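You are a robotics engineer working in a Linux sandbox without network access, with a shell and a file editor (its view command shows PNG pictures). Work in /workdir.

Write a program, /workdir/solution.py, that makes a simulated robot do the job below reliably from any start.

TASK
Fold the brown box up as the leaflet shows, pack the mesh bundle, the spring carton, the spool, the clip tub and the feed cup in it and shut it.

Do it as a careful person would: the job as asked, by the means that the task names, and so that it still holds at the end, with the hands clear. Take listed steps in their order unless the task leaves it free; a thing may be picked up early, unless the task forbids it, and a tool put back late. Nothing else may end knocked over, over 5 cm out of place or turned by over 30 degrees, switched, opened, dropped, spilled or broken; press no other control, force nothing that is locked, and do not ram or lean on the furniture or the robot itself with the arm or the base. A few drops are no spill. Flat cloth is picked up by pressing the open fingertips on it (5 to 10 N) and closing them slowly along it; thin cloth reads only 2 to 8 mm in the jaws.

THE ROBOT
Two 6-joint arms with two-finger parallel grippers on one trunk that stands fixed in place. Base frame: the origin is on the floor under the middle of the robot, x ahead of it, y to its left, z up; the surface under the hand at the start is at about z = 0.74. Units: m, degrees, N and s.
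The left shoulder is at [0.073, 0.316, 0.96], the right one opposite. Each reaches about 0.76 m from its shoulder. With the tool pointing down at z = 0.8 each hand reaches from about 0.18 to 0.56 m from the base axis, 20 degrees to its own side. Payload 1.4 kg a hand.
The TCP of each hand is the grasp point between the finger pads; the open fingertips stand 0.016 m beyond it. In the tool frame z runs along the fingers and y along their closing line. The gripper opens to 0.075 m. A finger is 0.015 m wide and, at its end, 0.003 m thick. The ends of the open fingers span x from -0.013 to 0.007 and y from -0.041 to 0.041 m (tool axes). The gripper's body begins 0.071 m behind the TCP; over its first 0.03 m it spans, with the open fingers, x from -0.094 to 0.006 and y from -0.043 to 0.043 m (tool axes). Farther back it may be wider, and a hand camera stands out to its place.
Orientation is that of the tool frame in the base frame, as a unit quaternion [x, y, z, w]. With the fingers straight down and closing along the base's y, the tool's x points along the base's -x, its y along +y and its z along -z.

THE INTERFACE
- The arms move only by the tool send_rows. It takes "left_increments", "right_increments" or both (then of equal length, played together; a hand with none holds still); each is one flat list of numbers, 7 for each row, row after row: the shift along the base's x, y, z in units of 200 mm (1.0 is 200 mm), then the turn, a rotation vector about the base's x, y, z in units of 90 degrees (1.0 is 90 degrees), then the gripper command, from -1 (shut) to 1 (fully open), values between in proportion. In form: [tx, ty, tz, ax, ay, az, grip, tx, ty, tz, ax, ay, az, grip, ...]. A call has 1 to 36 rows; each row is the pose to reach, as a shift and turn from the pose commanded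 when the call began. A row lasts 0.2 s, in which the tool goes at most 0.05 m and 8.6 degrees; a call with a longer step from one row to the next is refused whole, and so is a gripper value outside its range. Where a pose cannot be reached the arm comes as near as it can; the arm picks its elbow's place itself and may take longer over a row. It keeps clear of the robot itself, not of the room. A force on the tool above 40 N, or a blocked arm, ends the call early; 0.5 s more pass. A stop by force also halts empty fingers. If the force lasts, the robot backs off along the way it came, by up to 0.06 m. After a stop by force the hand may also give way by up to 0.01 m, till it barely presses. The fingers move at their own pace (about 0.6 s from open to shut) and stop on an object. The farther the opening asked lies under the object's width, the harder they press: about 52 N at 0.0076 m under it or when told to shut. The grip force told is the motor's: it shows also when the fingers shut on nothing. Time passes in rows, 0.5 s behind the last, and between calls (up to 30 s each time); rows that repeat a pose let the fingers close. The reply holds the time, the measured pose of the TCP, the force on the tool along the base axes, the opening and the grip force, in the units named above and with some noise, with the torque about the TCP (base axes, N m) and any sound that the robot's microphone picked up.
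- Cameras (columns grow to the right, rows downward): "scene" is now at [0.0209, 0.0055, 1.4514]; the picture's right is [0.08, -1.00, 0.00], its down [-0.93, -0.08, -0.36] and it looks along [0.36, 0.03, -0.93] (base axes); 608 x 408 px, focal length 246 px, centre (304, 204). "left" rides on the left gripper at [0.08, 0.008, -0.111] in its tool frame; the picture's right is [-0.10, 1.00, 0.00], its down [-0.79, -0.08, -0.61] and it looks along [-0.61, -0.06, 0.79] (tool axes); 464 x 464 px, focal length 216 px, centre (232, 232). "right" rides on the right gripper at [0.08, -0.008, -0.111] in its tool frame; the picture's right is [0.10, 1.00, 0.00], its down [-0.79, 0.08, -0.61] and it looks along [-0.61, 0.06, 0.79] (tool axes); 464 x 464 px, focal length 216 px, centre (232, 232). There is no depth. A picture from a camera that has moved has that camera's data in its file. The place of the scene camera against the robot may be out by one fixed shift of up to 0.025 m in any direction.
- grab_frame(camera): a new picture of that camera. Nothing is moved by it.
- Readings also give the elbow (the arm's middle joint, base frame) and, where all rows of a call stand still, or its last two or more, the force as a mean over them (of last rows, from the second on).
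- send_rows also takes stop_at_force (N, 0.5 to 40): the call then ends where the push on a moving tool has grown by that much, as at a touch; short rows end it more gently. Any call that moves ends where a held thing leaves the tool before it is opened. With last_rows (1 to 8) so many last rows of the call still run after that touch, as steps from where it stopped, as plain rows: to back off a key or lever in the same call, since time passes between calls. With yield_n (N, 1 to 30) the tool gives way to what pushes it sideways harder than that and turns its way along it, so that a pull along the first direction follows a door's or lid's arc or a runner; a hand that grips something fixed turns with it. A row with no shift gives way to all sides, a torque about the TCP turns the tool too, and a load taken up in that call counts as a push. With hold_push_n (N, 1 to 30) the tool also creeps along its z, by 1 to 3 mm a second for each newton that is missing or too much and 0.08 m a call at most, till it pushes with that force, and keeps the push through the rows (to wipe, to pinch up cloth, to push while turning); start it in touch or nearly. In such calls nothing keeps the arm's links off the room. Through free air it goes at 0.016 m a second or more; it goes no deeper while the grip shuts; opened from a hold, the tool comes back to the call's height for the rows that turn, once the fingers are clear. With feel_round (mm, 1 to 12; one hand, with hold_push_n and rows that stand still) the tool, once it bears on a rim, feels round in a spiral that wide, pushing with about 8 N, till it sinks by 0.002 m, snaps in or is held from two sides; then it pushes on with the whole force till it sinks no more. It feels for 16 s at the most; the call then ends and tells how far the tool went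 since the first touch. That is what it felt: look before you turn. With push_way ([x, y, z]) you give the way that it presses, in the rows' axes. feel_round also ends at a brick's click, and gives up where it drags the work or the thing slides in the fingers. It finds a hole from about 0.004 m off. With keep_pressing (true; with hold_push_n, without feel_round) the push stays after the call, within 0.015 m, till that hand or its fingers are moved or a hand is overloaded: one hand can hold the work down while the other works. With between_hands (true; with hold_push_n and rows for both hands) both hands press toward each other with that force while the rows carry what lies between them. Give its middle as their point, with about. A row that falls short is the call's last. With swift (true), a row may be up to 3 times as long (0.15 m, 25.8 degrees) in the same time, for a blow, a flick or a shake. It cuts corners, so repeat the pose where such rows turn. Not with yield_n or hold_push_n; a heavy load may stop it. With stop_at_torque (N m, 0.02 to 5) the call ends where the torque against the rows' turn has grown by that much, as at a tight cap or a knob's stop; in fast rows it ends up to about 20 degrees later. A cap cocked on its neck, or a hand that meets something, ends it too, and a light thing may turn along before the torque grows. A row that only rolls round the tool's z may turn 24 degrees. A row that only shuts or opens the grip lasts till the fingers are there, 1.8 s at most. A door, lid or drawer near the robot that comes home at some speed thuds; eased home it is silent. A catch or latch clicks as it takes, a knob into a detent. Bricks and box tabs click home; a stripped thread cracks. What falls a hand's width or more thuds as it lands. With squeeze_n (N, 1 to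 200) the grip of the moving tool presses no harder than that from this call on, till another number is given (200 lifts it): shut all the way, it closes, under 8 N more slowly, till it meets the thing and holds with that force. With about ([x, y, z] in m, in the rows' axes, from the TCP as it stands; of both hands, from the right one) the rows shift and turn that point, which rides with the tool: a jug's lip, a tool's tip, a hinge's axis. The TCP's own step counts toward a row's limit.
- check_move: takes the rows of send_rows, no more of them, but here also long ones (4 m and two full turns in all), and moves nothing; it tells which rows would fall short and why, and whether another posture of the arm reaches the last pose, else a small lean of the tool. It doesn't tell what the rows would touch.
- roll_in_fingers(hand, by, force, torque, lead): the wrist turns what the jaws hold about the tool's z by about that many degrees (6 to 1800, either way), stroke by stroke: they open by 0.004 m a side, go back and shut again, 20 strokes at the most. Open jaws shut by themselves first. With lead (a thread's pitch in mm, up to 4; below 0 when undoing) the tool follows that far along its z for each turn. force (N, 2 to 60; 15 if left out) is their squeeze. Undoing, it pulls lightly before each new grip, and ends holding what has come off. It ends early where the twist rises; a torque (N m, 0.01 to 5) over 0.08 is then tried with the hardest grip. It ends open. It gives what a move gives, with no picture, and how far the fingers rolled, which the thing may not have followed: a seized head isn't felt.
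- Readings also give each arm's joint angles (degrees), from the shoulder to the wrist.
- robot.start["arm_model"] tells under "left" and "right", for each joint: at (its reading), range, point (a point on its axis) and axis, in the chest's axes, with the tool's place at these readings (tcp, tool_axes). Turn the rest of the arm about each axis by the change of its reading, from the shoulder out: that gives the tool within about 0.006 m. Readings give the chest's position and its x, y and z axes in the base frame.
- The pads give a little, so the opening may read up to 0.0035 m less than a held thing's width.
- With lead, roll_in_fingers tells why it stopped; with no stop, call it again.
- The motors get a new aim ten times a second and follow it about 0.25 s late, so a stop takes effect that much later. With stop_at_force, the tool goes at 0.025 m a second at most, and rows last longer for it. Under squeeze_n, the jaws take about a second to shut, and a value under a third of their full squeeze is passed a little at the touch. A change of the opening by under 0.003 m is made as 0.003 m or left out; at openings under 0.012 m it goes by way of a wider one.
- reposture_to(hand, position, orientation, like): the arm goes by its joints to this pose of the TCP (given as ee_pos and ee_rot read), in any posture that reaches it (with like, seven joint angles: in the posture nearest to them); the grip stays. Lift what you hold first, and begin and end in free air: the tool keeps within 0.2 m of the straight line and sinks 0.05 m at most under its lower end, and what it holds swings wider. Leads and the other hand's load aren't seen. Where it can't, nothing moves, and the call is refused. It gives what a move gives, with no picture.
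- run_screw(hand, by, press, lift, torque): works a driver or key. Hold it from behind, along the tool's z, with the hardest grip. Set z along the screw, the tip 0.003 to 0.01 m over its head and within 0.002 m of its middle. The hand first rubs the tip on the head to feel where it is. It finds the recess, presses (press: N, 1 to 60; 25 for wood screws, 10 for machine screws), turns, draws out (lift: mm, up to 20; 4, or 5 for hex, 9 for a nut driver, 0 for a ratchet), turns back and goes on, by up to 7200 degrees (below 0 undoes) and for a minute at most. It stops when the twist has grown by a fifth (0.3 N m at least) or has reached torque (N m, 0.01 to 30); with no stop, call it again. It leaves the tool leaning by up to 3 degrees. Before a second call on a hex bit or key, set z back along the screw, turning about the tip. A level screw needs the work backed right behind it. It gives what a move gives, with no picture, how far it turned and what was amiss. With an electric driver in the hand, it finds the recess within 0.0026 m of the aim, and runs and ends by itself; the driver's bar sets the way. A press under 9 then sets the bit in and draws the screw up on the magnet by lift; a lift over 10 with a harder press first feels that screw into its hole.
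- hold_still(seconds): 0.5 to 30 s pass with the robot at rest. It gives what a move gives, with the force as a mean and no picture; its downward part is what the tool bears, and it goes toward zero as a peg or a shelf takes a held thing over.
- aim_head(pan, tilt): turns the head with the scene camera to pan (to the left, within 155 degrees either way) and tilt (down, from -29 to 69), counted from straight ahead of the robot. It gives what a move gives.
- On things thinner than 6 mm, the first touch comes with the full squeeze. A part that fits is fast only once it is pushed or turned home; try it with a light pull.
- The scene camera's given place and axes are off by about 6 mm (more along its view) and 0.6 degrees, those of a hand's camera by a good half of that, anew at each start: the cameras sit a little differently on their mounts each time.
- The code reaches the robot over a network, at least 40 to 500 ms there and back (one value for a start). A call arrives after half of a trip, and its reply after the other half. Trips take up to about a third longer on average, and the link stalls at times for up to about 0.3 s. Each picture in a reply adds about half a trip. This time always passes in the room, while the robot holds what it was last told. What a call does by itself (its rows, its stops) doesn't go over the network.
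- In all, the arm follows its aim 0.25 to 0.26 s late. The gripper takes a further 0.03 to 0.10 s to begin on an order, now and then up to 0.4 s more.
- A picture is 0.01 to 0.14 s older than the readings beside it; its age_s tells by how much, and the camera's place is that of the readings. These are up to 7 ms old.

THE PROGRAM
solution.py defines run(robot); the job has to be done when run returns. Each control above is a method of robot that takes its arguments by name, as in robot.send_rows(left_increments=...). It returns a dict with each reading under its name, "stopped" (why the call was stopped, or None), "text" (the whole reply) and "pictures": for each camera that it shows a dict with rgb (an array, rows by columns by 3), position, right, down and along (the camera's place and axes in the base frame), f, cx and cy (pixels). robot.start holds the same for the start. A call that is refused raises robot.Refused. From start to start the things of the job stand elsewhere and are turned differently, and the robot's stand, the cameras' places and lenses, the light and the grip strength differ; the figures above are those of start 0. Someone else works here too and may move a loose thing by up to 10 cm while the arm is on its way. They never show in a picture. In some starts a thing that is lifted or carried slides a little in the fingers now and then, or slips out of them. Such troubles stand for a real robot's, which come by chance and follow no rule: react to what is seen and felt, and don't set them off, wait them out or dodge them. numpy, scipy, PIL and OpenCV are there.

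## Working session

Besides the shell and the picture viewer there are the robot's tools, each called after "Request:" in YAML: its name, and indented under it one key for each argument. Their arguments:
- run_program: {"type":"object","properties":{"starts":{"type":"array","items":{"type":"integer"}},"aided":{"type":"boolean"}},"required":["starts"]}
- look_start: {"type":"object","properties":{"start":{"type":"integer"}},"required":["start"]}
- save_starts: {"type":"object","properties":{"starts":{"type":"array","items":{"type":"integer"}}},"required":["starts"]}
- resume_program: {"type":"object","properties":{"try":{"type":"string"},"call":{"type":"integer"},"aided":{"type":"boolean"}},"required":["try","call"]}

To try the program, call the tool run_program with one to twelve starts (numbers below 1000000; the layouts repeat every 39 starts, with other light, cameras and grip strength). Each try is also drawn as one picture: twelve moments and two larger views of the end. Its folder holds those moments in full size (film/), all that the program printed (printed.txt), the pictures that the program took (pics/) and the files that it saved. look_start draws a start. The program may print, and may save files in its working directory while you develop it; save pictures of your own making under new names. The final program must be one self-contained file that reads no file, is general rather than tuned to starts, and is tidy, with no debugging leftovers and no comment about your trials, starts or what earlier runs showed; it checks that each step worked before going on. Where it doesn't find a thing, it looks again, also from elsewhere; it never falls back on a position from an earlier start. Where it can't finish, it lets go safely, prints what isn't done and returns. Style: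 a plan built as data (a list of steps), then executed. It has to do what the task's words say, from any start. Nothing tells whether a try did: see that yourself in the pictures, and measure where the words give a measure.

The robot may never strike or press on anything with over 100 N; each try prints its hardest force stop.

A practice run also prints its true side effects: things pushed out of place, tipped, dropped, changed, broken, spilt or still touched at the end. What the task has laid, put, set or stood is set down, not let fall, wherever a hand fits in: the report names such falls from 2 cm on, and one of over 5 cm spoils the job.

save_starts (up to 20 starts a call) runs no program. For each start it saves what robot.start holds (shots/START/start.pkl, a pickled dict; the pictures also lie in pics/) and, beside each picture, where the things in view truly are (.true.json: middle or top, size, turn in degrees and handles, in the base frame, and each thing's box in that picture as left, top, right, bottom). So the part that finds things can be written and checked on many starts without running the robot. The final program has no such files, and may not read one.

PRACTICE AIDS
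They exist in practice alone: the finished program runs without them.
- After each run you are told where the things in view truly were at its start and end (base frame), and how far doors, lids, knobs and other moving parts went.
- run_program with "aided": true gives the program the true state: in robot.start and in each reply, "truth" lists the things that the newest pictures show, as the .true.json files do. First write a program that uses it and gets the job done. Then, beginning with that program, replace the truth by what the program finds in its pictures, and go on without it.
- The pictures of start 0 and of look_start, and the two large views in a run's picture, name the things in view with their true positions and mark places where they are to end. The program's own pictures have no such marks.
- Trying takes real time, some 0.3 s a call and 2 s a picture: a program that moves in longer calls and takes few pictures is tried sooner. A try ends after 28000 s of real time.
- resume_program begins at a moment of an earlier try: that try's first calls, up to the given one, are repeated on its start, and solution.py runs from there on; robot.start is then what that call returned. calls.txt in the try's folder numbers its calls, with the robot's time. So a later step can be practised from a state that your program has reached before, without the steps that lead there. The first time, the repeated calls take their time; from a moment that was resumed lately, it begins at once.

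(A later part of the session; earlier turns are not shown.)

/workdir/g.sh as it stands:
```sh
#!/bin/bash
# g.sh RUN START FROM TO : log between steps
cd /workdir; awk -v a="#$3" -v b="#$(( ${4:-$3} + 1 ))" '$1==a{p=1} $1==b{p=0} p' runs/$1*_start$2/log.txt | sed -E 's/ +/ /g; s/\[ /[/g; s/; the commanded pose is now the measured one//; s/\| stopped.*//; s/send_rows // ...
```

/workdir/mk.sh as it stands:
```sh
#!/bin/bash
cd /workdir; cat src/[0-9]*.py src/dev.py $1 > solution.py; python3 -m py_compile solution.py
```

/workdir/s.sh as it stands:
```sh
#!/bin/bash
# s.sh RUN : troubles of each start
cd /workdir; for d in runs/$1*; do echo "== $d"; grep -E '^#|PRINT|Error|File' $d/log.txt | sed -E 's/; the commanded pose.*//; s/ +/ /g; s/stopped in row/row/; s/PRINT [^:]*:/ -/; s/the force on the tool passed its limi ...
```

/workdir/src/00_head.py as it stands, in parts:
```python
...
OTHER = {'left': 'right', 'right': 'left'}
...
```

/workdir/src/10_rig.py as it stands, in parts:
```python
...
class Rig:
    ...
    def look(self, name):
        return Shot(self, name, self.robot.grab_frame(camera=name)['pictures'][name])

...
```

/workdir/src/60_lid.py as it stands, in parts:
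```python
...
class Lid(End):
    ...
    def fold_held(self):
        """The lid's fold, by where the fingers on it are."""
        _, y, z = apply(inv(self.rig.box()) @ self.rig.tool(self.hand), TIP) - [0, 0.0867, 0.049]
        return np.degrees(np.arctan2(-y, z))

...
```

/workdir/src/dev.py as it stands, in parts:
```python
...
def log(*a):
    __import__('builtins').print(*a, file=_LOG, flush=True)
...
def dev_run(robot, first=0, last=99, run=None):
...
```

Request:
run_program:
  starts: [13,35,31,7,6,0]
  aided: true

```text
start 13: the program ran to its end; ended at 2590 s after 1239 calls; force stops 1, the hardest at 40 N; side effects: none; picture: runs/117_start13/film.png
truly, at the start (base frame, m): brown box middle [0.392, 0.117, 0.741], turned 141.0 degrees; mesh bundle middle [0.303, 0.477, 0.75], turned -14.0 degrees; brown box inside top [0.391, 0.116, 0.743], turned 141.0 degrees; spring carton middle [0.464, -0.382, 0.753], turned 179.0 degrees; spool middle [0.524, 0.398, 0.752], turned -22.0 degrees; clip tub middle [0.286, 0.368, 0.754], turned 141.0 degrees; feed cup middle [0.462, -0.137, 0.755], turned 15.0 degrees; brown box lid middle [0.259, -0.047, 0.741], turned to -0.0 degrees (shut 90.0, open 0.0); brown box back wall middle [0.324, 0.033, 0.741], turned to -0.0 degrees (shut 90.0, open 0.0); brown box right lid wing middle [0.177, 0.016, 0.741], turned to 0.0 degrees (shut 90.0, open 0.0); brown box left lid wing middle [0.338, -0.115, 0.741], turned to 0.0 degrees (shut 90.0, open 0.0); brown box right back ear middle [0.236, 0.104, 0.741], turned to 0.0 degrees (shut 90.0, open 0.0); brown box lid flap middle [0.197, -0.124, 0.741], turned to 0.0 degrees (shut 90.0, open 0.0); brown box left back ear middle [0.412,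 -0.038, 0.741], turned to 0.0 degrees (shut 90.0, open 0.0); brown box right front ear middle [0.373, 0.274, 0.741], turned to 0.0 degrees (shut 90.0, open 0.0); brown box right side middle [0.304, 0.188, 0.741], turned to 0.0 degrees (shut 90.0, open 0.0)
truly, at the end (base frame, m): brown box middle [0.332, -0.017, 0.741], turned 178.0 degrees; mesh bundle middle [0.292, -0.054, 0.753], turned -2.0 degrees; brown box inside top [0.331, -0.019, 0.743], turned 178.0 degrees; spring carton middle [0.371, -0.063, 0.756], turned 179.0 degrees; spool middle [0.278, 0.021, 0.755], turned -66.0 degrees; clip tub middle [0.386, 0.018, 0.757], turned 106.0 degrees; feed cup middle [0.332, 0.019, 0.758], turned 13.0 degrees; brown box lid flap middle [0.329, -0.081, 0.941], turned to 56.3 degrees (shut 90.0, open 0.0); brown box lid middle [0.328, -0.114, 0.855], turned to 49.7 degrees (shut 90.0, open 0.0); brown box right lid wing middle [0.241, -0.094, 0.855], turned to 86.9 degrees (shut 90.0, open 0.0); brown box left lid wing middle [0.416, -0.101, 0.855], turned to 86.8 degrees (shut 90.0, open 0.0); brown box right back ear middle [0.261, -0.098, 0.763], turned to 89.0 degrees (shut 90.0, open 0.0); brown box back wall middle [0.328, -0.117, 0.759], turned to 52.0 degrees (shut 90.0, open 0.0); brown box wall top middle [0.335, 0.066, 0.785], turned to 85.6 degrees (shut 90.0, open 0.0); brown box left back ear middle [0.396, -0.104, 0.763], turned to 88.9 degrees (shut 90.0, open 0.0); brown box front wall middle [0.335, 0.069, 0.763], turned to 89.3 degrees (shut 90.0, open 0.0)
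truly, parts that move: brown box lid turns from 90 (shut) to 0 (open) degrees: -0 at the start, -1.3 to 83.3 on the way, 49.7 at the end; brown box back wall turns from 90 (shut) to 0 (open) degrees: -0 at the start, -0.2 to 52 on the way, 52 at the end; brown box right lid wing turns from 90 (shut) to 0 (open) degrees: 0 at the start, 0 to 165.4 on the way, 86.9 at the end; brown box left lid wing turns from 90 (shut) to 0 (open) degrees: 0 at the start, 0 to 165 on the way, 86.8 at the end; brown box right back ear turns from 90 (shut) to 0 (open) degrees: 0 at the start, -24.5 to 172 on the way, 89 at the end; brown box lid flap turns from 90 (shut) to 0 (open) degrees: 0 at the start, 0 to 121.6 on the way, 56.3 at the end; brown box left back ear turns from 90 (shut) to 0 (open) degrees: 0 at the start, -1.3 to 172 on the way, 88.9 at the end; brown box right front ear turns from 90 (shut) to 0 (open) degrees: 0 at the start, -24.5 to 154.7 on the way, 89.5 at the end

start 35: the program ran to its end; ended at 2252 s after 1189 calls; force stops 2, the hardest at 40 N; side effects: none; picture: runs/117_start35/film.png
truly, at the start (base frame, m): brown box middle [0.374, 0.038, 0.741], turned 144.0 degrees; mesh bundle middle [0.271, 0.245, 0.75], turned 168.0 degrees; brown box inside top [0.373, 0.036, 0.743], turned 144.0 degrees; spring carton middle [0.276, -0.437, 0.753], turned 65.0 degrees; spool middle [0.503, 0.409, 0.752], turned -55.0 degrees; clip tub middle [0.332, 0.335, 0.754], turned 166.0 degrees; feed cup middle [0.666, -0.367, 0.755], turned -95.0 degrees; brown box right side middle [0.283, 0.105, 0.741], turned to 0.0 degrees (shut 90.0, open 0.0); brown box right front ear middle [0.348, 0.194, 0.741], turned to -0.0 degrees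 (shut 90.0, open 0.0); brown box right back ear middle [0.219, 0.018, 0.741], turned to 0.0 degrees (shut 90.0, open 0.0); brown box front wall middle [0.438, 0.125, 0.741], turned to -0.0 degrees (shut 90.0, open 0.0); brown box wall top middle [0.452, 0.145, 0.741], turned to -0.0 degrees (shut 90.0, open 0.0); brown box inner wall middle [0.467, 0.165, 0.741], turned to 0.0 degrees (shut 90.0, open 0.0); brown box back wall middle [0.31, -0.049, 0.741], turned to -0.0 degrees (shut 90.0, open 0.0); brown box left lid wing middle [0.331, -0.196, 0.741], turned to 0.0 degrees (shut 90.0, open 0.0); brown box left side middle [0.465, -0.029, 0.741], turned to 0.0 degrees (shut 90.0, open 0.0)
truly, at the end (base frame, m): brown box middle [0.331, -0.034, 0.741], turned -173.0 degrees; mesh bundle middle [0.3, -0.074, 0.753], turned -175.0 degrees; brown box inside top [0.331, -0.036, 0.743], turned -173.0 degrees; spring carton middle [0.377, -0.074, 0.756], turned 9.0 degrees; spool middle [0.275, -0.02, 0.755], turned -53.0 degrees; clip tub middle [0.382, -0.01, 0.757], turned 145.0 degrees; feed cup middle [0.329, -0.013, 0.758], turned -61.0 degrees; brown box lid flap middle [0.34, -0.101, 0.949], turned to -5.1 degrees (shut 90.0, open 0.0); brown box right lid wing middle [0.253, -0.12, 0.852], turned to 84.6 degrees (shut 90.0, open 0.0); brown box lid middle [0.343, -0.125, 0.854], turned to 54.0 degrees (shut 90.0, open 0.0); brown box right back ear middle [0.275, -0.126, 0.763], turned to 87.5 degrees (shut 90.0, open 0.0); brown box left lid wing middle [0.428, -0.098, 0.852], turned to 88.0 degrees (shut 90.0, open 0.0); brown box back wall middle [0.344, -0.133, 0.758], turned to 51.2 degrees (shut 90.0, open 0.0); brown box left back ear middle [0.408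, -0.108, 0.763], turned to 89.4 degrees (shut 90.0, open 0.0); brown box right side middle [0.24, -0.045, 0.763], turned to 89.4 degrees (shut 90.0, open 0.0); brown box wall top middle [0.321, 0.049, 0.785], turned to 82.4 degrees (shut 90.0, open 0.0)
truly, parts that move: brown box right side turns from 90 (shut) to 0 (open) degrees: 0 at the start, 0 to 146.2 on the way, 89.4 at the end; brown box right front ear turns from 90 (shut) to 0 (open) degrees: -0 at the start, -27.3 to 155.9 on the way, 89.5 at the end; brown box right back ear turns from 90 (shut) to 0 (open) degrees: 0 at the start, -27.3 to 165.3 on the way, 87.5 at the end; brown box front wall turns from 90 (shut) to 0 (open) degrees: -0 at the start, -0.7 to 91.1 on the way, 89.4 at the end; brown box wall top turns from 90 (shut) to 0 (open) degrees: -0 at the start, -1.4 to 82.4 on the way, 82.4 at the end; brown box inner wall turns from 90 (shut) to 0 (open) degrees: 0 at the start, 0 to 130.5 on the way, 96.6 at the end; brown box back wall turns from 90 (shut) to 0 (open) degrees: -0 at the start, -0.2 to 51.8 on the way, 51.2 at the end; brown box left lid wing turns from 90 (shut) to 0 (open) degrees: 0 at the start, 0 to 164.8 on the way, 88 at the end

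start 31: the program ran to its end; ended at 1961 s after 1046 calls; force stops 0; side effects: none; picture: runs/117_start31/film.png
truly, at the start (base frame, m): brown box middle [0.458, -0.036, 0.741], turned 32.0 degrees; mesh bundle middle [0.521, 0.417, 0.75], turned -18.0 degrees; brown box inside top [0.457, -0.035, 0.743], turned 32.0 degrees; spring carton middle [0.537, -0.385, 0.753], turned -20.0 degrees; spool middle [0.729, 0.248, 0.752], turned 5.0 degrees; clip tub middle [0.531, 0.292, 0.754], turned -47.0 degrees; feed cup middle [0.389, -0.35, 0.755], turned 98.0 degrees; brown box left side middle [0.363, -0.097, 0.741], turned to 0.0 degrees (shut 90.0, open 0.0); brown box left back ear middle [0.305, -0.006, 0.741], turned to 0.0 degrees (shut 90.0, open 0.0); brown box left front ear middle [0.422, -0.19, 0.741], turned to 0.0 degrees (shut 90.0, open 0.0); brown box front wall middle [0.516, -0.128, 0.741], turned to -0.0 degrees (shut 90.0, open 0.0); brown box back wall middle [0.4, 0.055, 0.741], turned to -0.0 degrees (shut 90.0, open 0.0); brown box wall top middle [0.53, -0.149, 0.741], turned to -0.0 degrees (shut 90.0, open 0.0); brown box left lid wing middle [0.256, 0.089, 0.741], turned to 0.0 degrees (shut 90.0, open 0.0); brown box inner wall middle [0.543, -0.169, 0.741], turned to 0.0 degrees (shut 90.0, open 0.0); brown box lid flap middle [0.292, 0.225, 0.741], turned to 0.0 degrees (shut 90.0, open 0.0)
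truly, at the end (base frame, m): brown box middle [0.389, 0.019, 0.741], turned 5.0 degrees; mesh bundle middle [0.357, -0.015, 0.753], turned 5.0 degrees; brown box inside top [0.389, 0.02, 0.743], turned 5.0 degrees; spring carton middle [0.434, -0.009, 0.756], turned 4.0 degrees; spool middle [0.329, 0.06, 0.755], turned -19.0 degrees; clip tub middle [0.435, 0.073, 0.757], turned -57.0 degrees; feed cup middle [0.385, 0.063, 0.758], turned 134.0 degrees; brown box lid flap middle [0.384, 0.086, 0.941], turned to 60.5 degrees (shut 90.0, open 0.0); brown box left lid wing middle [0.295, 0.093, 0.855], turned to 87.2 degrees (shut 90.0, open 0.0); brown box lid middle [0.381, 0.117, 0.855], turned to 49.1 degrees (shut 90.0, open 0.0); brown box right lid wing middle [0.471, 0.107, 0.855], turned to 84.2 degrees (shut 90.0, open 0.0); brown box left back ear middle [0.315, 0.098, 0.763], turned to 86.2 degrees (shut 90.0, open 0.0); brown box back wall middle [0.381, 0.119, 0.758], turned to 51.4 degrees (shut 90.0, open 0.0); brown box wall top middle [0.396, -0.065, 0.785], turned to 86.2 degrees (shut 90.0, open 0.0); brown box right back ear middle [0.45, 0.108, 0.763], turned to 88.3 degrees (shut 90.0, open 0.0)
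truly, parts that move: brown box left side turns from 90 (shut) to 0 (open) degrees: 0 at the start, 0 to 145.8 on the way, 89.2 at the end; brown box left back ear turns from 90 (shut) to 0 (open) degrees: 0 at the start, -26 to 164.7 on the way, 86.2 at the end; brown box left front ear turns from 90 (shut) to 0 (open) degrees: 0 at the start, -26.1 to 151.9 on the way, 89.5 at the end; brown box front wall turns from 90 (shut) to 0 (open) degrees: -0 at the start, -0.6 to 90.9 on the way, 89.3 at the end; brown box back wall turns from 90 (shut) to 0 (open) degrees: -0 at the start, -0.2 to 88.5 on the way, 51.4 at the end; brown box wall top turns from 90 (shut) to 0 (open) degrees: -0 at the start, -1.1 to 88.8 on the way, 86.2 at the end; brown box left lid wing turns from 90 (shut) to 0 (open) degrees: 0 at the start, 0 to 164.8 on the way, 87.2 at the end; brown box inner wall turns from 90 (shut) to 0 (open) degrees: 0 at the start, 0 to 130.2 on the way, 92.9 at the end

start 7: the program ran to its end; ended at 1801 s after 884 calls; force stops 2, the hardest at 40 N; side effects: none; picture: runs/117_start7/film.png
truly, at the start (base frame, m): brown box middle [0.392, -0.021, 0.741], turned -20.0 degrees; mesh bundle middle [0.294, 0.39, 0.75], turned -126.0 degrees; brown box inside top [0.393, -0.019, 0.743], turned -20.0 degrees; spring carton middle [0.383, -0.302, 0.753], turned -139.0 degrees; spool middle [0.591, 0.452, 0.752], turned -41.0 degrees; clip tub middle [0.619, 0.325, 0.754], turned -68.0 degrees; feed cup middle [0.502, -0.314, 0.755], turned 7.0 degrees; brown box left lid wing middle [0.367, 0.216, 0.741], turned to 0.0 degrees (shut 90.0, open 0.0); brown box left back ear middle [0.322, 0.119, 0.741], turned to 0.0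 degrees (shut 90.0, open 0.0); brown box lid middle [0.463, 0.178, 0.741], turned to 0.0 degrees (shut 90.0, open 0.0); brown box back wall middle [0.429, 0.081, 0.741], turned to -0.0 degrees (shut 90.0, open 0.0); brown box lid flap middle [0.496, 0.271, 0.741], turned to 0.0 degrees (shut 90.0, open 0.0); brown box left front ear middle [0.249, -0.087, 0.741], turned to -0.0 degrees (shut 90.0, open 0.0); brown box front wall middle [0.356, -0.123, 0.741], turned to -0.0 degrees (shut 90.0, open 0.0); brown box wall top middle [0.347, -0.146, 0.741], turned to -0.0 degrees (shut 90.0, open 0.0); brown box inner wall middle [0.339, -0.169, 0.741], turned to 0.0 degrees (shut 90.0, open 0.0)
truly, at the end (base frame, m): brown box middle [0.399, -0.091, 0.741], turned 0.0 degrees; mesh bundle middle [0.406, 0.385, 0.75], turned -178.0 degrees; brown box inside top [0.399, -0.09, 0.743], turned 0.0 degrees; spring carton middle [0.449, -0.371, 0.753], turned 180.0 degrees; spool middle [0.314, 0.385, 0.752], turned 31.0 degrees; clip tub middle [0.494, 0.388, 0.754], turned -38.0 degrees; feed cup middle [0.364, -0.373, 0.755], turned 7.0 degrees; brown box left front ear middle [0.334, -0.174, 0.764], turned to 89.5 degrees (shut 90.0, open 0.0); brown box wall top middle [0.399, -0.175, 0.785], turned to 77.1 degrees (shut 90.0, open 0.0); brown box lid flap middle [0.402, 0.212, 0.77], turned to 46.7 degrees (shut 90.0, open 0.0); brown box front wall middle [0.399, -0.178, 0.763], turned to 89.5 degrees (shut 90.0, open 0.0); brown box inner wall middle [0.399, -0.171, 0.765], turned to 101.7 degrees (shut 90.0, open 0.0); brown box left lid wing middle [0.313, 0.122, 0.768], turned to 85.6 degrees (shut 90.0, open 0.0); brown box left side middle [0.307, -0.091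, 0.763], turned to 88.4 degrees (shut 90.0, open 0.0); brown box lid middle [0.401, 0.12, 0.752], turned to -3.0 degrees (shut 90.0, open 0.0)
truly, parts that move: brown box left lid wing turns from 90 (shut) to 0 (open) degrees: 0 at the start, 0 to 164.9 on the way, 85.6 at the end; brown box left back ear turns from 90 (shut) to 0 (open) degrees: 0 at the start, -29.3 to 172 on the way, 91.4 at the end; brown box lid turns from 90 (shut) to 0 (open) degrees: 0 at the start, -4.8 to 13 on the way, -3 at the end; brown box back wall turns from 90 (shut) to 0 (open) degrees: -0 at the start, -0.2 to 11.4 on the way, 6.7 at the end; brown box lid flap turns from 90 (shut) to 0 (open) degrees: 0 at the start, 0 to 114 on the way, 46.7 at the end; brown box left front ear turns from 90 (shut) to 0 (open) degrees: -0 at the start, -29.3 to 153.9 on the way, 89.5 at the end; brown box front wall turns from 90 (shut) to 0 (open) degrees: -0 at the start, -0.6 to 90.7 on the way, 89.5 at the end; brown box wall top turns from 90 (shut) to 0 (open) degrees: -0 at the start, -1 to 79.7 on the way, 77.1 at the end

start 6: the program ran to its end; ended at 2122 s after 1118 calls; force stops 2, the hardest at 40 N; side effects: none; picture: runs/117_start6/film.png
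truly, at the start (base frame, m): brown box middle [0.41, -0.126, 0.741], turned 6.0 degrees; mesh bundle middle [0.549, 0.241, 0.75], turned -141.0 degrees; brown box inside top [0.409, -0.124, 0.743], turned 6.0 degrees; spring carton middle [0.318, -0.37, 0.753], turned 62.0 degrees; spool middle [0.388, 0.398, 0.752], turned -174.0 degrees; clip tub middle [0.522, 0.416, 0.754], turned 120.0 degrees; feed cup middle [0.505, -0.459, 0.755], turned 76.0 degrees; brown box left side middle [0.297, -0.138, 0.741], turned to 0.0 degrees (shut 90.0, open 0.0); brown box left front ear middle [0.309, -0.247, 0.741], turned to -0.0 degrees (shut 90.0, open 0.0); brown box left back ear middle [0.286, -0.03, 0.741], turned to 0.0 degrees (shut 90.0, open 0.0); brown box front wall middle [0.421, -0.234, 0.741], turned to -0.0 degrees (shut 90.0, open 0.0); brown box wall top middle [0.423, -0.258, 0.741], turned to -0.0 degrees (shut 90.0, open 0.0); brown box inner wall middle [0.426, -0.283, 0.741], turned to 0.0 degrees (shut 90.0, open 0.0); brown box back wall middle [0.399, -0.018, 0.741], turned to -0.0 degrees (shut 90.0, open 0.0); brown box left lid wing middle [0.285, 0.076, 0.741], turned to 0.0 degrees (shut 90.0, open 0.0); brown box right side middle [0.522, -0.114, 0.741], turned to 0.0 degrees (shut 90.0, open 0.0)
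truly, at the end (base frame, m): brown box middle [0.342, -0.003, 0.741], turned -2.0 degrees; mesh bundle middle [0.304, -0.032, 0.753], turned 178.0 degrees; brown box inside top [0.342, -0.001, 0.743], turned -2.0 degrees; spring carton middle [0.383, -0.04, 0.756], turned -2.0 degrees; spool middle [0.287, 0.04, 0.755], turned 170.0 degrees; clip tub middle [0.395, 0.038, 0.757], turned 103.0 degrees; feed cup middle [0.34, 0.037, 0.758], turned 48.0 degrees; brown box left back ear middle [0.277, 0.082, 0.763], turned to 90.6 degrees (shut 90.0, open 0.0); brown box back wall middle [0.344, 0.084, 0.763], turned to 87.8 degrees (shut 90.0, open 0.0); brown box wall top middle [0.34, -0.087, 0.785], turned to 76.7 degrees (shut 90.0, open 0.0); brown box left front ear middle [0.275, -0.085, 0.763], turned to 89.6 degrees (shut 90.0, open 0.0); brown box front wall middle [0.339, -0.09, 0.763], turned to 89.5 degrees (shut 90.0, open 0.0); brown box inner wall middle [0.34, -0.083, 0.765], turned to 102.1 degrees (shut 90.0, open 0.0); brown box right back ear middle [0.411, 0.078, 0.763], turned to 90.6 degrees (shut 90.0, open 0.0)
truly, parts that move: brown box left side turns from 90 (shut) to 0 (open) degrees: 0 at the start, 0 to 146.8 on the way, 89.6 at the end; brown box left front ear turns from 90 (shut) to 0 (open) degrees: -0 at the start, -28 to 155.7 on the way, 89.6 at the end; brown box left back ear turns from 90 (shut) to 0 (open) degrees: 0 at the start, -27.9 to 172 on the way, 90.6 at the end; brown box front wall turns from 90 (shut) to 0 (open) degrees: -0 at the start, -0.6 to 91 on the way, 89.5 at the end; brown box wall top turns from 90 (shut) to 0 (open) degrees: -0 at the start, -1.2 to 79.6 on the way, 76.7 at the end; brown box inner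 wall turns from 90 (shut) to 0 (open) degrees: 0 at the start, 0 to 130.6 on the way, 102.1 at the end; brown box back wall turns from 90 (shut) to 0 (open) degrees: -0 at the start, -0.2 to 89.9 on the way, 87.8 at the end; brown box left lid wing turns from 90 (shut) to 0 (open) degrees: 0 at the start, 0 to 164.5 on the way, 87.5 at the end

start 0: the program ran to its end; ended at 1855 s after 830 calls; force stops 0; side effects: none; picture: runs/117_start0/film.png
truly, at the start (base frame, m): brown box middle [0.38, 0.136, 0.741], turned -176.0 degrees; mesh bundle middle [0.323, 0.534, 0.75], turned 56.0 degrees; brown box inside top [0.38, 0.134, 0.743], turned -176.0 degrees; spring carton middle [0.298, -0.258, 0.753], turned 9.0 degrees; spool middle [0.361, 0.371, 0.752], turned 5.0 degrees; clip tub middle [0.489, 0.439, 0.754], turned 139.0 degrees; feed cup middle [0.405, -0.374, 0.755], turned 1.0 degrees; brown box right back ear middle [0.275, 0.021, 0.741], turned to 0.0 degrees (shut 90.0, open 0.0); brown box right lid wing middle [0.291, -0.085, 0.741], turned to 0.0 degrees (shut 90.0, open 0.0); brown box back wall middle [0.387, 0.028, 0.741], turned to -0.0 degrees (shut 90.0, open 0.0); brown box lid middle [0.394, -0.075, 0.741], turned to 0.0 degrees (shut 90.0, open 0.0); brown box right side middle [0.267, 0.128, 0.741], turned to 0.0 degrees (shut 90.0, open 0.0); brown box lid flap middle [0.401, -0.173, 0.741], turned to 0.0 degrees (shut 90.0, open 0.0); brown box left lid wing middle [0.498, -0.071, 0.741], turned to 0.0 degrees (shut 90.0, open 0.0); brown box left back ear middle [0.5, 0.036, 0.741], turned to 0.0 degrees (shut 90.0, open 0.0); brown box right front ear middle [0.26, 0.238, 0.741], turned to -0.0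 degrees (shut 90.0, open 0.0)
truly, at the end (base frame, m): brown box middle [0.33, 0.017, 0.741], turned 178.0 degrees; mesh bundle middle [0.289, -0.022, 0.753], turned -2.0 degrees; brown box inside top [0.33, 0.015, 0.743], turned 178.0 degrees; spring carton middle [0.37, -0.024, 0.756], turned -2.0 degrees; spool middle [0.276, 0.052, 0.755], turned -41.0 degrees; clip tub middle [0.387, 0.048, 0.757], turned 123.0 degrees; feed cup middle [0.332, 0.049, 0.758], turned 15.0 degrees; brown box wall top middle [0.333, 0.1, 0.785], turned to 78.4 degrees (shut 90.0, open 0.0); brown box front wall middle [0.333, 0.103, 0.763], turned to 89.5 degrees (shut 90.0, open 0.0); brown box inner wall middle [0.333, 0.096, 0.765], turned to 100.4 degrees (shut 90.0, open 0.0); brown box lid flap middle [0.333, 0.092, 0.761], turned to 85.3 degrees (shut 90.0, open 0.0); brown box right back ear middle [0.26, -0.064, 0.763], turned to 89.4 degrees (shut 90.0, open 0.0); brown box back wall middle [0.327, -0.071, 0.763], turned to 87.7 degrees (shut 90.0, open 0.0)
truly, parts that move: brown box right back ear turns from 90 (shut) to 0 (open) degrees: 0 at the start, -20.5 to 165.1 on the way, 89.4 at the end; brown box right lid wing turns from 90 (shut) to 0 (open) degrees: 0 at the start, 0 to 165.6 on the way, 88.7 at the end; brown box back wall turns from 90 (shut) to 0 (open) degrees: -0 at the start, -0.6 to 87.7 on the way, 87.7 at the end; brown box lid turns from 90 (shut) to 0 (open) degrees: 0 at the start, -1.5 to 95 on the way, 94.5 at the end; brown box right side turns from 90 (shut) to 0 (open) degrees: 0 at the start, 0 to 143.7 on the way, 89.6 at the end; brown box lid flap turns from 90 (shut) to 0 (open) degrees: 0 at the start, 0 to 127.7 on the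 way, 85.3 at the end; brown box left lid wing turns from 90 (shut) to 0 (open) degrees: 0 at the start, 0 to 163.1 on the way, 87.5 at the end; brown box left back ear turns from 90 (shut) to 0 (open) degrees: 0 at the start, -13.7 to 172 on the way, 94 at the end
```

```bash
cd /workdir && ./s.sh 117
```

```text
== runs/117_start0
#32 shut the lid @780 t1753
  - the lid is not down
#end @830 t1854 pics 103
== runs/117_start13
#9 square the blank @63 t130
  - the box does not follow
#19 roll the inner wall over and lock its tabs @518 t1094
  - the tabs have not caught
#23 fold the near lid wing @758 t1528
  - the near lid wing stands at 89 degrees
#32 shut the lid @1106 t2332
  - the flap has not gone in
  - the flap has not gone in
  - the flap has not gone in
  - the flap has not gone in
  - shut the lid
#end @1239 t2590 pics 134
== runs/117_start31
#6 get the spool out of the way @51 t90
  - the spool slipped out
#32 shut the lid @913 t1734
  - the flap has not gone in
  - the flap has not gone in
  - the flap has not gone in
  - the flap has not gone in
  - shut the lid
#end @1046 t1961 pics 120
== runs/117_start35
#7 get the clip tub out of the way @49 t89
  - the clip tub slipped out
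#19 roll the inner wall over and lock its tabs @535 t1028
  - the tabs have not caught
#32 shut the lid @1054 t2022
  - the flap has not gone in
  - the flap has not gone in
  - the flap has not gone in
  - the lid is not down
  - shut the lid
#end @1189 t2251 pics 129
== runs/117_start6
#4 get the mesh bundle out of the way @33 t63
  - the mesh bundle slipped out
#19 roll the inner wall over and lock its tabs @465 t903
  - row 1 (right hand): the held thing left the tool
  - row 5 (right hand): the held thing left the tool
#29 pack the clip tub @968 t1842
  - row 33 (left hand):  40 N 
#32 shut the lid @1029 t1962
  - the flap has not gone in
  - the lid is not down
  - the lid is not down
  - the lid is not down
  - shut the lid
#end @1118 t2122 pics 124
== runs/117_start7
#6 get the spool out of the way @65 t123
  - the spool is not in the fingers
#19 roll the inner wall over and lock its tabs @436 t895
  - the tabs have not caught
#25 raise the back wall @788 t1549
  - the back wall stays down
  - the back wall stays down
  - the back wall stays down
  - the back wall stays down
  - raise the back wall; bring the box between the hands; pack the spring carton; pack the mesh bundle; pack t
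#end @884 t1801 pics 107
22:08
```

```bash
cd /workdir && for s in 0 6 31 13 35; do echo == $s; ./g.sh 117 $s 32 | cut -c1-130; done
```

```text
== 0
#32 shut the lid @780 t1753
 783 l 206 0.81 (336 23 179) e[5 1 0.9] LBE=98/94
 822 s 477 0.92 (336 21 179) e[6 5 1.4] BW=86/87 L=93 FL=68/85 RBE=86/90
 PRINT shut the lid: the lid is not down
 823 s 482 0.93 (335 21 179) e[5 4 1.3] BW=86/87 L=93 FL=68/85 RBE=83/90
 830 s 481 0.93 (335 21 179) e[5 4 1.3] BW=86/88 L=93 FL=68/85 RBE=81/89
#end @830 t1854 pics 103
== 6
#32 shut the lid @1029 t1962
 1032 r 201 0.98 (343 -5 1) e[-0 10 2.1] RBE=96/91
 PRINT shut the lid: the flap has not gone in
 1070 s 418 0.98 (339 -2 -0) e[-2 5 1.6] BW=55/51 L=41/46 FL=68/66
 1072 r 187 0.98 (341 2 0) e[-1 9 2.2] L=40/46 RBE=96/90
 1102 s 377 0.97 (339 8 1) e[-2 11 2.4] BW=94/87 L=83 FL=65/85 RBE=94/90
 PRINT shut the lid: the lid is not down
 1103 s 392 0.97 (339 8 1) e[-3 11 2.5] BW=93/87 L=84 FL=64/85
 1110 s 403 0.99 (339 8 0) e[-3 11 2.2] BW=92/88 L=85 FL=64/85 LBE=87/91
 PRINT shut the lid: the lid is not down
 1111 s 384 0.98 (339 8 0) e[-2 11 2.3] BW=94/88 L=83 FL=65/85
 1118 s 378 0.98 (339 9 0) e[-2 12 2.2] BW=94/88 L=82 FL=64/85
 PRINT shut the lid: the lid is not down
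 PRINT Not done: shut the lid
#end @1118 t2122 pics 124
== 31
#32 shut the lid @913 t1734
 916 r 197 0.97 (382 -11 6) e[-12 5 0.5] WT=79/86 IW=99/93 RBE=93/82
 PRINT shut the lid: the flap has not gone in
 954 s 356 0.86 (381 -5 5) e[-11 1 -0.1] WT=79/86 BW=52/51 L=46/48 FL=61/53
 956 r 174 0.98 (379 -1 6) e[-12 6 0.6] WT=79/86 IW=99/93 L=44/48 RBE=93/88 LLW=94/89
 PRINT shut the lid: the flap has not gone in
 985 s 345 0.86 (379 4 5) e[-12 2 0.1] WT=79/86 IW=99/93 BW=53/51 L=47/49 FL=60/56 LLW=94/88
 987 r 168 0.96 (378 8 6) e[-13 5 1.0] WT=79/86 IW=99/93 FL=60/56 LLW=95/88
 PRINT shut the lid: the flap has not gone in
 1016 s 349 0.87 (377 12 5) e[-13 2 0.1] WT=79/86 BW=53/52 L=47/49 FL=65/65 LLW=95/87
 1018 r 166 0.95 (377 16 6) e[-13 6 1.0] WT=80/86 IW=99/93 LLW=96/87
 PRINT shut the lid: the flap has not gone in
 PRINT Not done: shut the lid
#end @1046 t1961 pics 120
== 13
#32 shut the lid @1106 t2332
 1109 l 227 0.88 (336 18 177) e[-1 -3 -0.4] WT=80/86 IW=99/93 LBE=98/94
 PRINT shut the lid: the flap has not gone in
 1147 s 404 0.95 (337 12 178) e[1 0 0.6] WT=80/86 BW=52/52 L=46/48 FL=71/58 RBE=92/90
 1149 l 205 0.93 (335 8 177) e[-0 -3 -0.1] WT=80/86 IW=99/93 L=43/48 LBE=99/90
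 PRINT shut the lid: the flap has not gone in
 1178 s 489 0.97 (335 2 178) e[1 -0 0.9] WT=80/86 BW=55/52 L=43/49 FL=74/60
 1180 l 208 0.88 (334 -2 177) e[-0 -4 -0.1] WT=80/86 IW=99/94 L=43/49
 PRINT shut the lid: the flap has not gone in
 1209 s 464 0.97 (334 -7 178) e[2 0 0.8] WT=80/86 BW=55/52 L=44/49 FL=76/58
 1211 l 205 0.88 (332 -11 177) e[-1 -4 -0.3] WT=80/86 IW=99/94 L=43/49 FL=76/58
 PRINT shut the lid: the flap has not gone in
 PRINT Not done: shut the lid
#end @1239 t2590 pics 134
== 35
#32 shut the lid @1054 t2022
 1057 l 220 0.97 (334 -20 185) e[5 -9 -1.6] LBE=95/91
 PRINT shut the lid: the flap has not gone in
 1095 s 453 0.85 (336 -23 184) e[7 -7 -1.9] BW=51/51 L=45/46 FL=70/66 LBE=93/89 LLW=95/89
 1097 l 204 0.96 (334 -25 185) e[5 -9 -1.6]
 PRINT shut the lid: the flap has not gone in
 1126 s 470 0.89 (336 -30 184) e[6 -5 -1.8] BW=52/52 L=47/48 FL=74/66 LLW=96/89
 1128 l 204 0.96 (334 -34 185) e[4 -9 -1.4] LLW=95/89
 PRINT shut the lid: the flap has not gone in
 1157 s 461 0.87 (337 -39 185) e[6 -6 -2.5] BW=53/52 L=48/49 FL=71/55 LLW=96/87
 1159 l 204 0.95 (335 -42 185) e[5 -9 -1.7] L=45/49 FL=72/55 LLW=94/87
 1189 s 403 0.82 (337 -41 186) e[6 -7 -1.1] WT=79/82 BW=54/51 L=51/54 FL=72/-5 LLW=94/88
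 PRINT shut the lid: the lid is not down
 PRINT Not done: shut the lid
#end @1189 t2251 pics 129
```

```bash
cd /workdir && for s in 7 13 31 35 6 0; do echo == $s; ./g.sh 117 $s 24 25 | cut -c1-130; done
```

```text
== 7
#24 fold the lid flap @742 t1447
 744 l 140 0.79 (392 -102 -2) e[-6 -5 -1.4] LLW=89/86
 763 l 135 0.91 (391 -102 -3) e[-6 -5 -1.5] FL=22/18 RBE=88/92
 777 l 142 0.79 (391 -100 -3) e[-7 -4 -1.6] FL=36/32 RBE=88/92 LLW=90/86
 788 l 151 0.85 (390 -101 -3) e[-7 -5 -1.4] FL=61/60 RBE=87/92 LLW=90/86
#25 raise the back wall @788 t1549
 795 l 143 0.58 (390 -100 -2) e[-7 -4 -1.5] RBE=88/92
 806 s 373 0.95 (394 -103 -2) e[-3 -7 -1.0] BW=7/9 RBE=87/92
 812 s 370 0.97 (395 -102 -2) e[-3 -8 -1.0] BW=3/5 L=0/-3 RBE=86/92
 PRINT raise the back wall: the back wall stays down
 815 s 505 0.98 (396 -103 -2) e[-2 -7 -1.2] BW=5 L=-3/-3 FL=49/47
 819 l 234 0.84 (392 -101 -2) e[-7 -6 -1.7] RBE=88/92 LBE=95/92
 830 s 378 0.97 (395 -102 -2) e[-3 -8 -1.2] BW=10/10
 836 s 381 0.98 (396 -102 -2) e[-3 -8 -1.1] BW=5/6
 PRINT raise the back wall: the back wall stays down
 839 s 507 0.98 (397 -102 -2) e[-2 -8 -1.2] BW=4 L=-1/-3 FL=43/47 LLW=82/86
 843 l 189 0.76 (392 -100 -2) e[-6 -6 -1.5] L=1/-3 FL=43/47
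 854 s 374 0.97 (396 -101 -1) e[-3 -8 -1.2] BW=9/11
 860 s 379 0.98 (396 -100 -1) e[-3 -8 -1.3] BW=3/7 L=1/-3
 PRINT raise the back wall: the back wall stays down
 863 s 507 0.99 (396 -100 -2) e[-2 -8 -1.7] BW=5 L=-2/-3 FL=42/47 LLW=82/86
 867 l 179 0.78 (393 -99 -2) e[-5 -6 -1.6] RBE=87/92
 876 s 384 0.98 (396 -100 -2) e[-3 -8 -1.3] BW=10/11 RBE=87/92
 882 s 379 0.98 (396 -99 -1) e[-3 -8 -1.2] BW=4/7 RBE=87/92
 PRINT raise the back wall: the back wall stays down
 PRINT Not done: raise the back wall; bring the box between the hands; pack the spring carton; pack the mesh bundle; pack the clip
#end @884 t1801 pics 107
== 13
#24 fold the lid flap @919 t1912
 922 r 152 0.9 (388 123 175) e[-0 -2 -0.3] LLW=91/86
 939 s 507 0.99 (389 123 176) e[1 -2 0.2] WT=79/86 IW=99/93
 941 r 138 0.94 (387 121 176) e[-1 -4 -0.1] LLW=92/86
 954 r 139 0.92 (386 119 176) e[-2 -4 -0.3] FL=18/14 LLW=91/86
 968 r 168 0.89 (385 117 176) e[-3 -4 -0.2] FL=33/29 RLW=91/87 LLW=90/86
 979 r 155 0.85 (385 116 176) e[-3 -4 -0.3] FL=64/63 RLW=91/87 LLW=90/86
#25 raise the back wall @979 t2048
 984 r 139 0.6 (386 116 175) e[-2 -3 -0.6] WT=79/86 IW=99/93
 994 s 374 0.97 (389 117 176) e[1 -2 0.0] WT=79/86 IW=99/93 BW=8/9
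 1000 s 402 0.97 (389 117 176) e[1 -3 -0.2] WT=79/86 IW=99/93 BW=33/34 RBE=96/92
== 31
#24 fold the lid flap @733 t1354
 735 l 141 0.98 (404 -123 3) e[-11 5 0.1] RLW=88/84
 749 l 141 0.99 (404 -121 3) e[-10 5 0.2] FL=13/14 RLW=89/84
 763 l 168 0.98 (405 -119 3) e[-10 5 0.1] FL=29/29 RLW=88/84
 775 l 145 0.99 (404 -118 3) e[-10 4 0.1] FL=37/38 RLW=89/84
 786 l 173 0.99 (405 -116 3) e[-10 4 0.1] FL=63/65 RLW=88/84
#25 raise the back wall @786 t1468
 791 l 154 0.84 (404 -116 3) e[-10 4 0.2] WT=79/86 IW=99/93
 801 s 365 0.96 (406 -117 3) e[-9 3 0.2] WT=79/86 IW=99/93 BW=8/9
 807 s 389 0.94 (407 -117 3) e[-9 3 0.3] WT=79/86 IW=99/93 BW=33/34
== 35
#24 fold the lid flap @855 t1598
 857 r 138 0.93 (396 94 182) e[7 -12 -1.3] LLW=95/90
 871 r 138 0.93 (396 91 182) e[7 -13 -1.3] FL=1/0 LLW=95/90
 883 r 138 0.93 (396 89 182) e[7 -13 -1.5] FL=15/14 LLW=95/90
 894 r 137 0.93 (396 87 182) e[7 -13 -1.5] FL=22/23 LLW=96/90
 905 r 141 0.94 (396 87 182) e[7 -12 -1.6] FL=33/34 LBE=87/91 LLW=96/90
 916 r 143 0.97 (397 85 182) e[8 -11 -1.6] FL=64/66 LBE=88/91 LLW=95/90
#25 raise the back wall @916 t1740
 923 r 152 0.68 (396 85 182) e[7 -11 -1.4] FL=62/66 RBE=92/87
 934 s 364 0.94 (400 86 182) e[10 -9 -1.6] BW=7/9 RBE=91/87 LBE=87/91
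 940 s 374 0.95 (400 86 181) e[10 -10 -2.2] BW=34/34
== 6
#24 fold the lid flap @842 t1574
 844 l 138 0.95 (392 -101 2) e[0 12 1.6] RLW=93/89
 858 l 139 0.95 (392 -100 2) e[0 12 1.6] FL=14/15 RLW=93/89 LBE=95/91
 872 l 138 0.95 (392 -99 2) e[0 12 1.7] FL=30/30 RLW=94/89 LBE=95/91
 883 l 140 0.97 (392 -97 2) e[1 11 1.5] FL=64/66 RLW=93/89 LBE=95/91
#25 raise the back wall @883 t1663
 888 l 163 0.73 (391 -97 2) e[0 11 1.5] LBE=97/91
 899 s 382 0.98 (395 -99 2) e[3 9 1.8] BW=8/9 LBE=95/91
 905 s 401 0.95 (396 -99 2) e[4 9 1.9] BW=33/34 LBE=95/91
== 0
#24 fold the lid flap @601 t1318
 603 r 169 0.95 (381 131 178) e[-1 4 1.5]
 617 r 145 0.98 (381 129 178) e[-0 4 1.3] FL=13/15 LLW=91/87
 628 r 171 0.94 (381 127 178) e[-1 4 1.4] FL=24/23 LLW=91/87
 639 r 148 0.99 (381 125 178) e[0 4 1.1] FL=34/36 LLW=91/87
 650 r 167 0.93 (381 124 178) e[-0 5 1.1] FL=66/67 LLW=91/87
#25 raise the back wall @650 t1448
 655 r 149 0.65 (382 123 177) e[0 4 1.1]
 664 s 371 0.98 (385 123 177) e[3 4 1.2] BW=7/8
 670 s 398 0.97 (386 123 177) e[4 4 1.1] BW=33/34
```

```bash
cd /workdir && sed -n 1107,1146p runs/117_start13/calls.txt | cut -c1-150 | head -8; ls runs/117_start13/film
```

```text
1107 2336.5 s send_rows
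1108 2341.1 s send_rows
1109 2341.4 s grab_frame
1110 2343.0 s send_rows
1111 2344.2 s send_rows
1112 2345.4 s send_rows
1113 2346.5 s send_rows
1114 2349.3 s send_rows
00_0s.png
01_97s.png
02_203s.png
03_415s.png
04_689s.png
05_901s.png
06_1270s.png
07_1645s.png
08_1907s.png
09_2106s.png
10_2288s.png
11_2590s.png
```

```bash
cd /workdir && cat > e.py <<'E'
TRACE=1
TRIES=1
_tuck = Lid.tuck
def tuck(self):
    self.rig.look('scene'); self.rig.look(OTHER[self.hand])
    r = _tuck(self)
    self.rig.look('scene'); self.rig.look(OTHER[self.hand]); log('held', self.fold_held())
    return r
Lid.tuck = tuck
def run(robot): dev_run(robot, 32, 32, '117_start13')
E
./mk.sh e.py
```

```text
(no output)
```

Request:
resume_program:
  try: "117_start13"
  call: 1106
  aided: true

```text
start 13: the program ran to its end; ended at 2409 s after 44 calls; force stops 1, the hardest at 40 N; side effects: none; picture: runs/118_start13/film.png
truly, at the start (base frame, m): brown box middle [0.392, 0.117, 0.741], turned 141.0 degrees; mesh bundle middle [0.303, 0.477, 0.75], turned -14.0 degrees; brown box inside top [0.391, 0.116, 0.743], turned 141.0 degrees; spring carton middle [0.464, -0.382, 0.753], turned 179.0 degrees; spool middle [0.524, 0.398, 0.752], turned -22.0 degrees; clip tub middle [0.286, 0.368, 0.754], turned 141.0 degrees; feed cup middle [0.462, -0.137, 0.755], turned 15.0 degrees; brown box lid middle [0.259, -0.047, 0.741], turned to -0.0 degrees (shut 90.0, open 0.0); brown box back wall middle [0.324, 0.033, 0.741], turned to -0.0 degrees (shut 90.0, open 0.0); brown box right lid wing middle [0.177, 0.016, 0.741], turned to 0.0 degrees (shut 90.0, open 0.0); brown box left lid wing middle [0.338, -0.115, 0.741], turned to 0.0 degrees (shut 90.0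, open 0.0); brown box right back ear middle [0.236, 0.104, 0.741], turned to 0.0 degrees (shut 90.0, open 0.0); brown box lid flap middle [0.197, -0.124, 0.741], turned to 0.0 degrees (shut 90.0, open 0.0); brown box left back ear middle [0.412, -0.038, 0.741], turned to 0.0 degrees (shut 90.0, open 0.0); brown box right front ear middle [0.373, 0.274, 0.741], turned to 0.0 degrees (shut 90.0, open 0.0); brown box right side middle [0.304, 0.188, 0.741], turned to 0.0 degrees (shut 90.0, open 0.0)
truly, at the end (base frame, m): brown box middle [0.335, 0.011, 0.741], turned 177.0 degrees; mesh bundle middle [0.295, -0.023, 0.753], turned -3.0 degrees; brown box inside top [0.335, 0.01, 0.743], turned 177.0 degrees; spring carton middle [0.375, -0.032, 0.756], turned 178.0 degrees; spool middle [0.282, 0.048, 0.755], turned -66.0 degrees; clip tub middle [0.39, 0.043, 0.757], turned 106.0 degrees; feed cup middle [0.337, 0.045, 0.758], turned 13.0 degrees; brown box lid flap middle [0.332, -0.056, 0.942], turned to 58.1 degrees (shut 90.0, open 0.0); brown box lid middle [0.33, -0.087, 0.856], turned to 48.7 degrees (shut 90.0, open 0.0); brown box right lid wing middle [0.243, -0.066, 0.855], turned to 86.9 degrees (shut 90.0, open 0.0); brown box wall top middle [0.34, 0.095, 0.785], turned to 85.6 degrees (shut 90.0, open 0.0); brown box front wall middle [0.34, 0.098, 0.763], turned to 89.3 degrees (shut 90.0, open 0.0); brown box back wall middle [0.33, -0.089, 0.759], turned to 51.8 degrees (shut 90.0, open 0.0); brown box inner wall middle [0.339, 0.091, 0.764], turned to 93.4 degrees (shut 90.0, open 0.0); brown box right back ear middle [0.264, -0.069, 0.763], turned to 89.2 degrees (shut 90.0, open 0.0)
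truly, parts that move: brown box lid turns from 90 (shut) to 0 (open) degrees: -0 at the start, -1.3 to 83 on the way, 48.7 at the end; brown box back wall turns from 90 (shut) to 0 (open) degrees: -0 at the start, -0.2 to 90.5 on the way, 51.8 at the end; brown box right lid wing turns from 90 (shut) to 0 (open) degrees: 0 at the start, 0 to 165.4 on the way, 86.9 at the end; brown box left lid wing turns from 90 (shut) to 0 (open) degrees: 0 at the start, 0 to 165 on the way, 86.8 at the end; brown box right back ear turns from 90 (shut) to 0 (open) degrees: 0 at the start, -24.5 to 172 on the way, 89.2 at the end; brown box lid flap turns from 90 (shut) to 0 (open) degrees: 0 at the start, 0 to 121.6 on the way, 58.1 at the end; brown box left back ear turns from 90 (shut) to 0 (open) degrees: 0 at the start, -1.3 to 172 on the way, 89.3 at the end; brown box right front ear turns from 90 (shut) to 0 (open) degrees: 0 at the start, -24.5 to 154.7 on the way, 89.5 at the end
```

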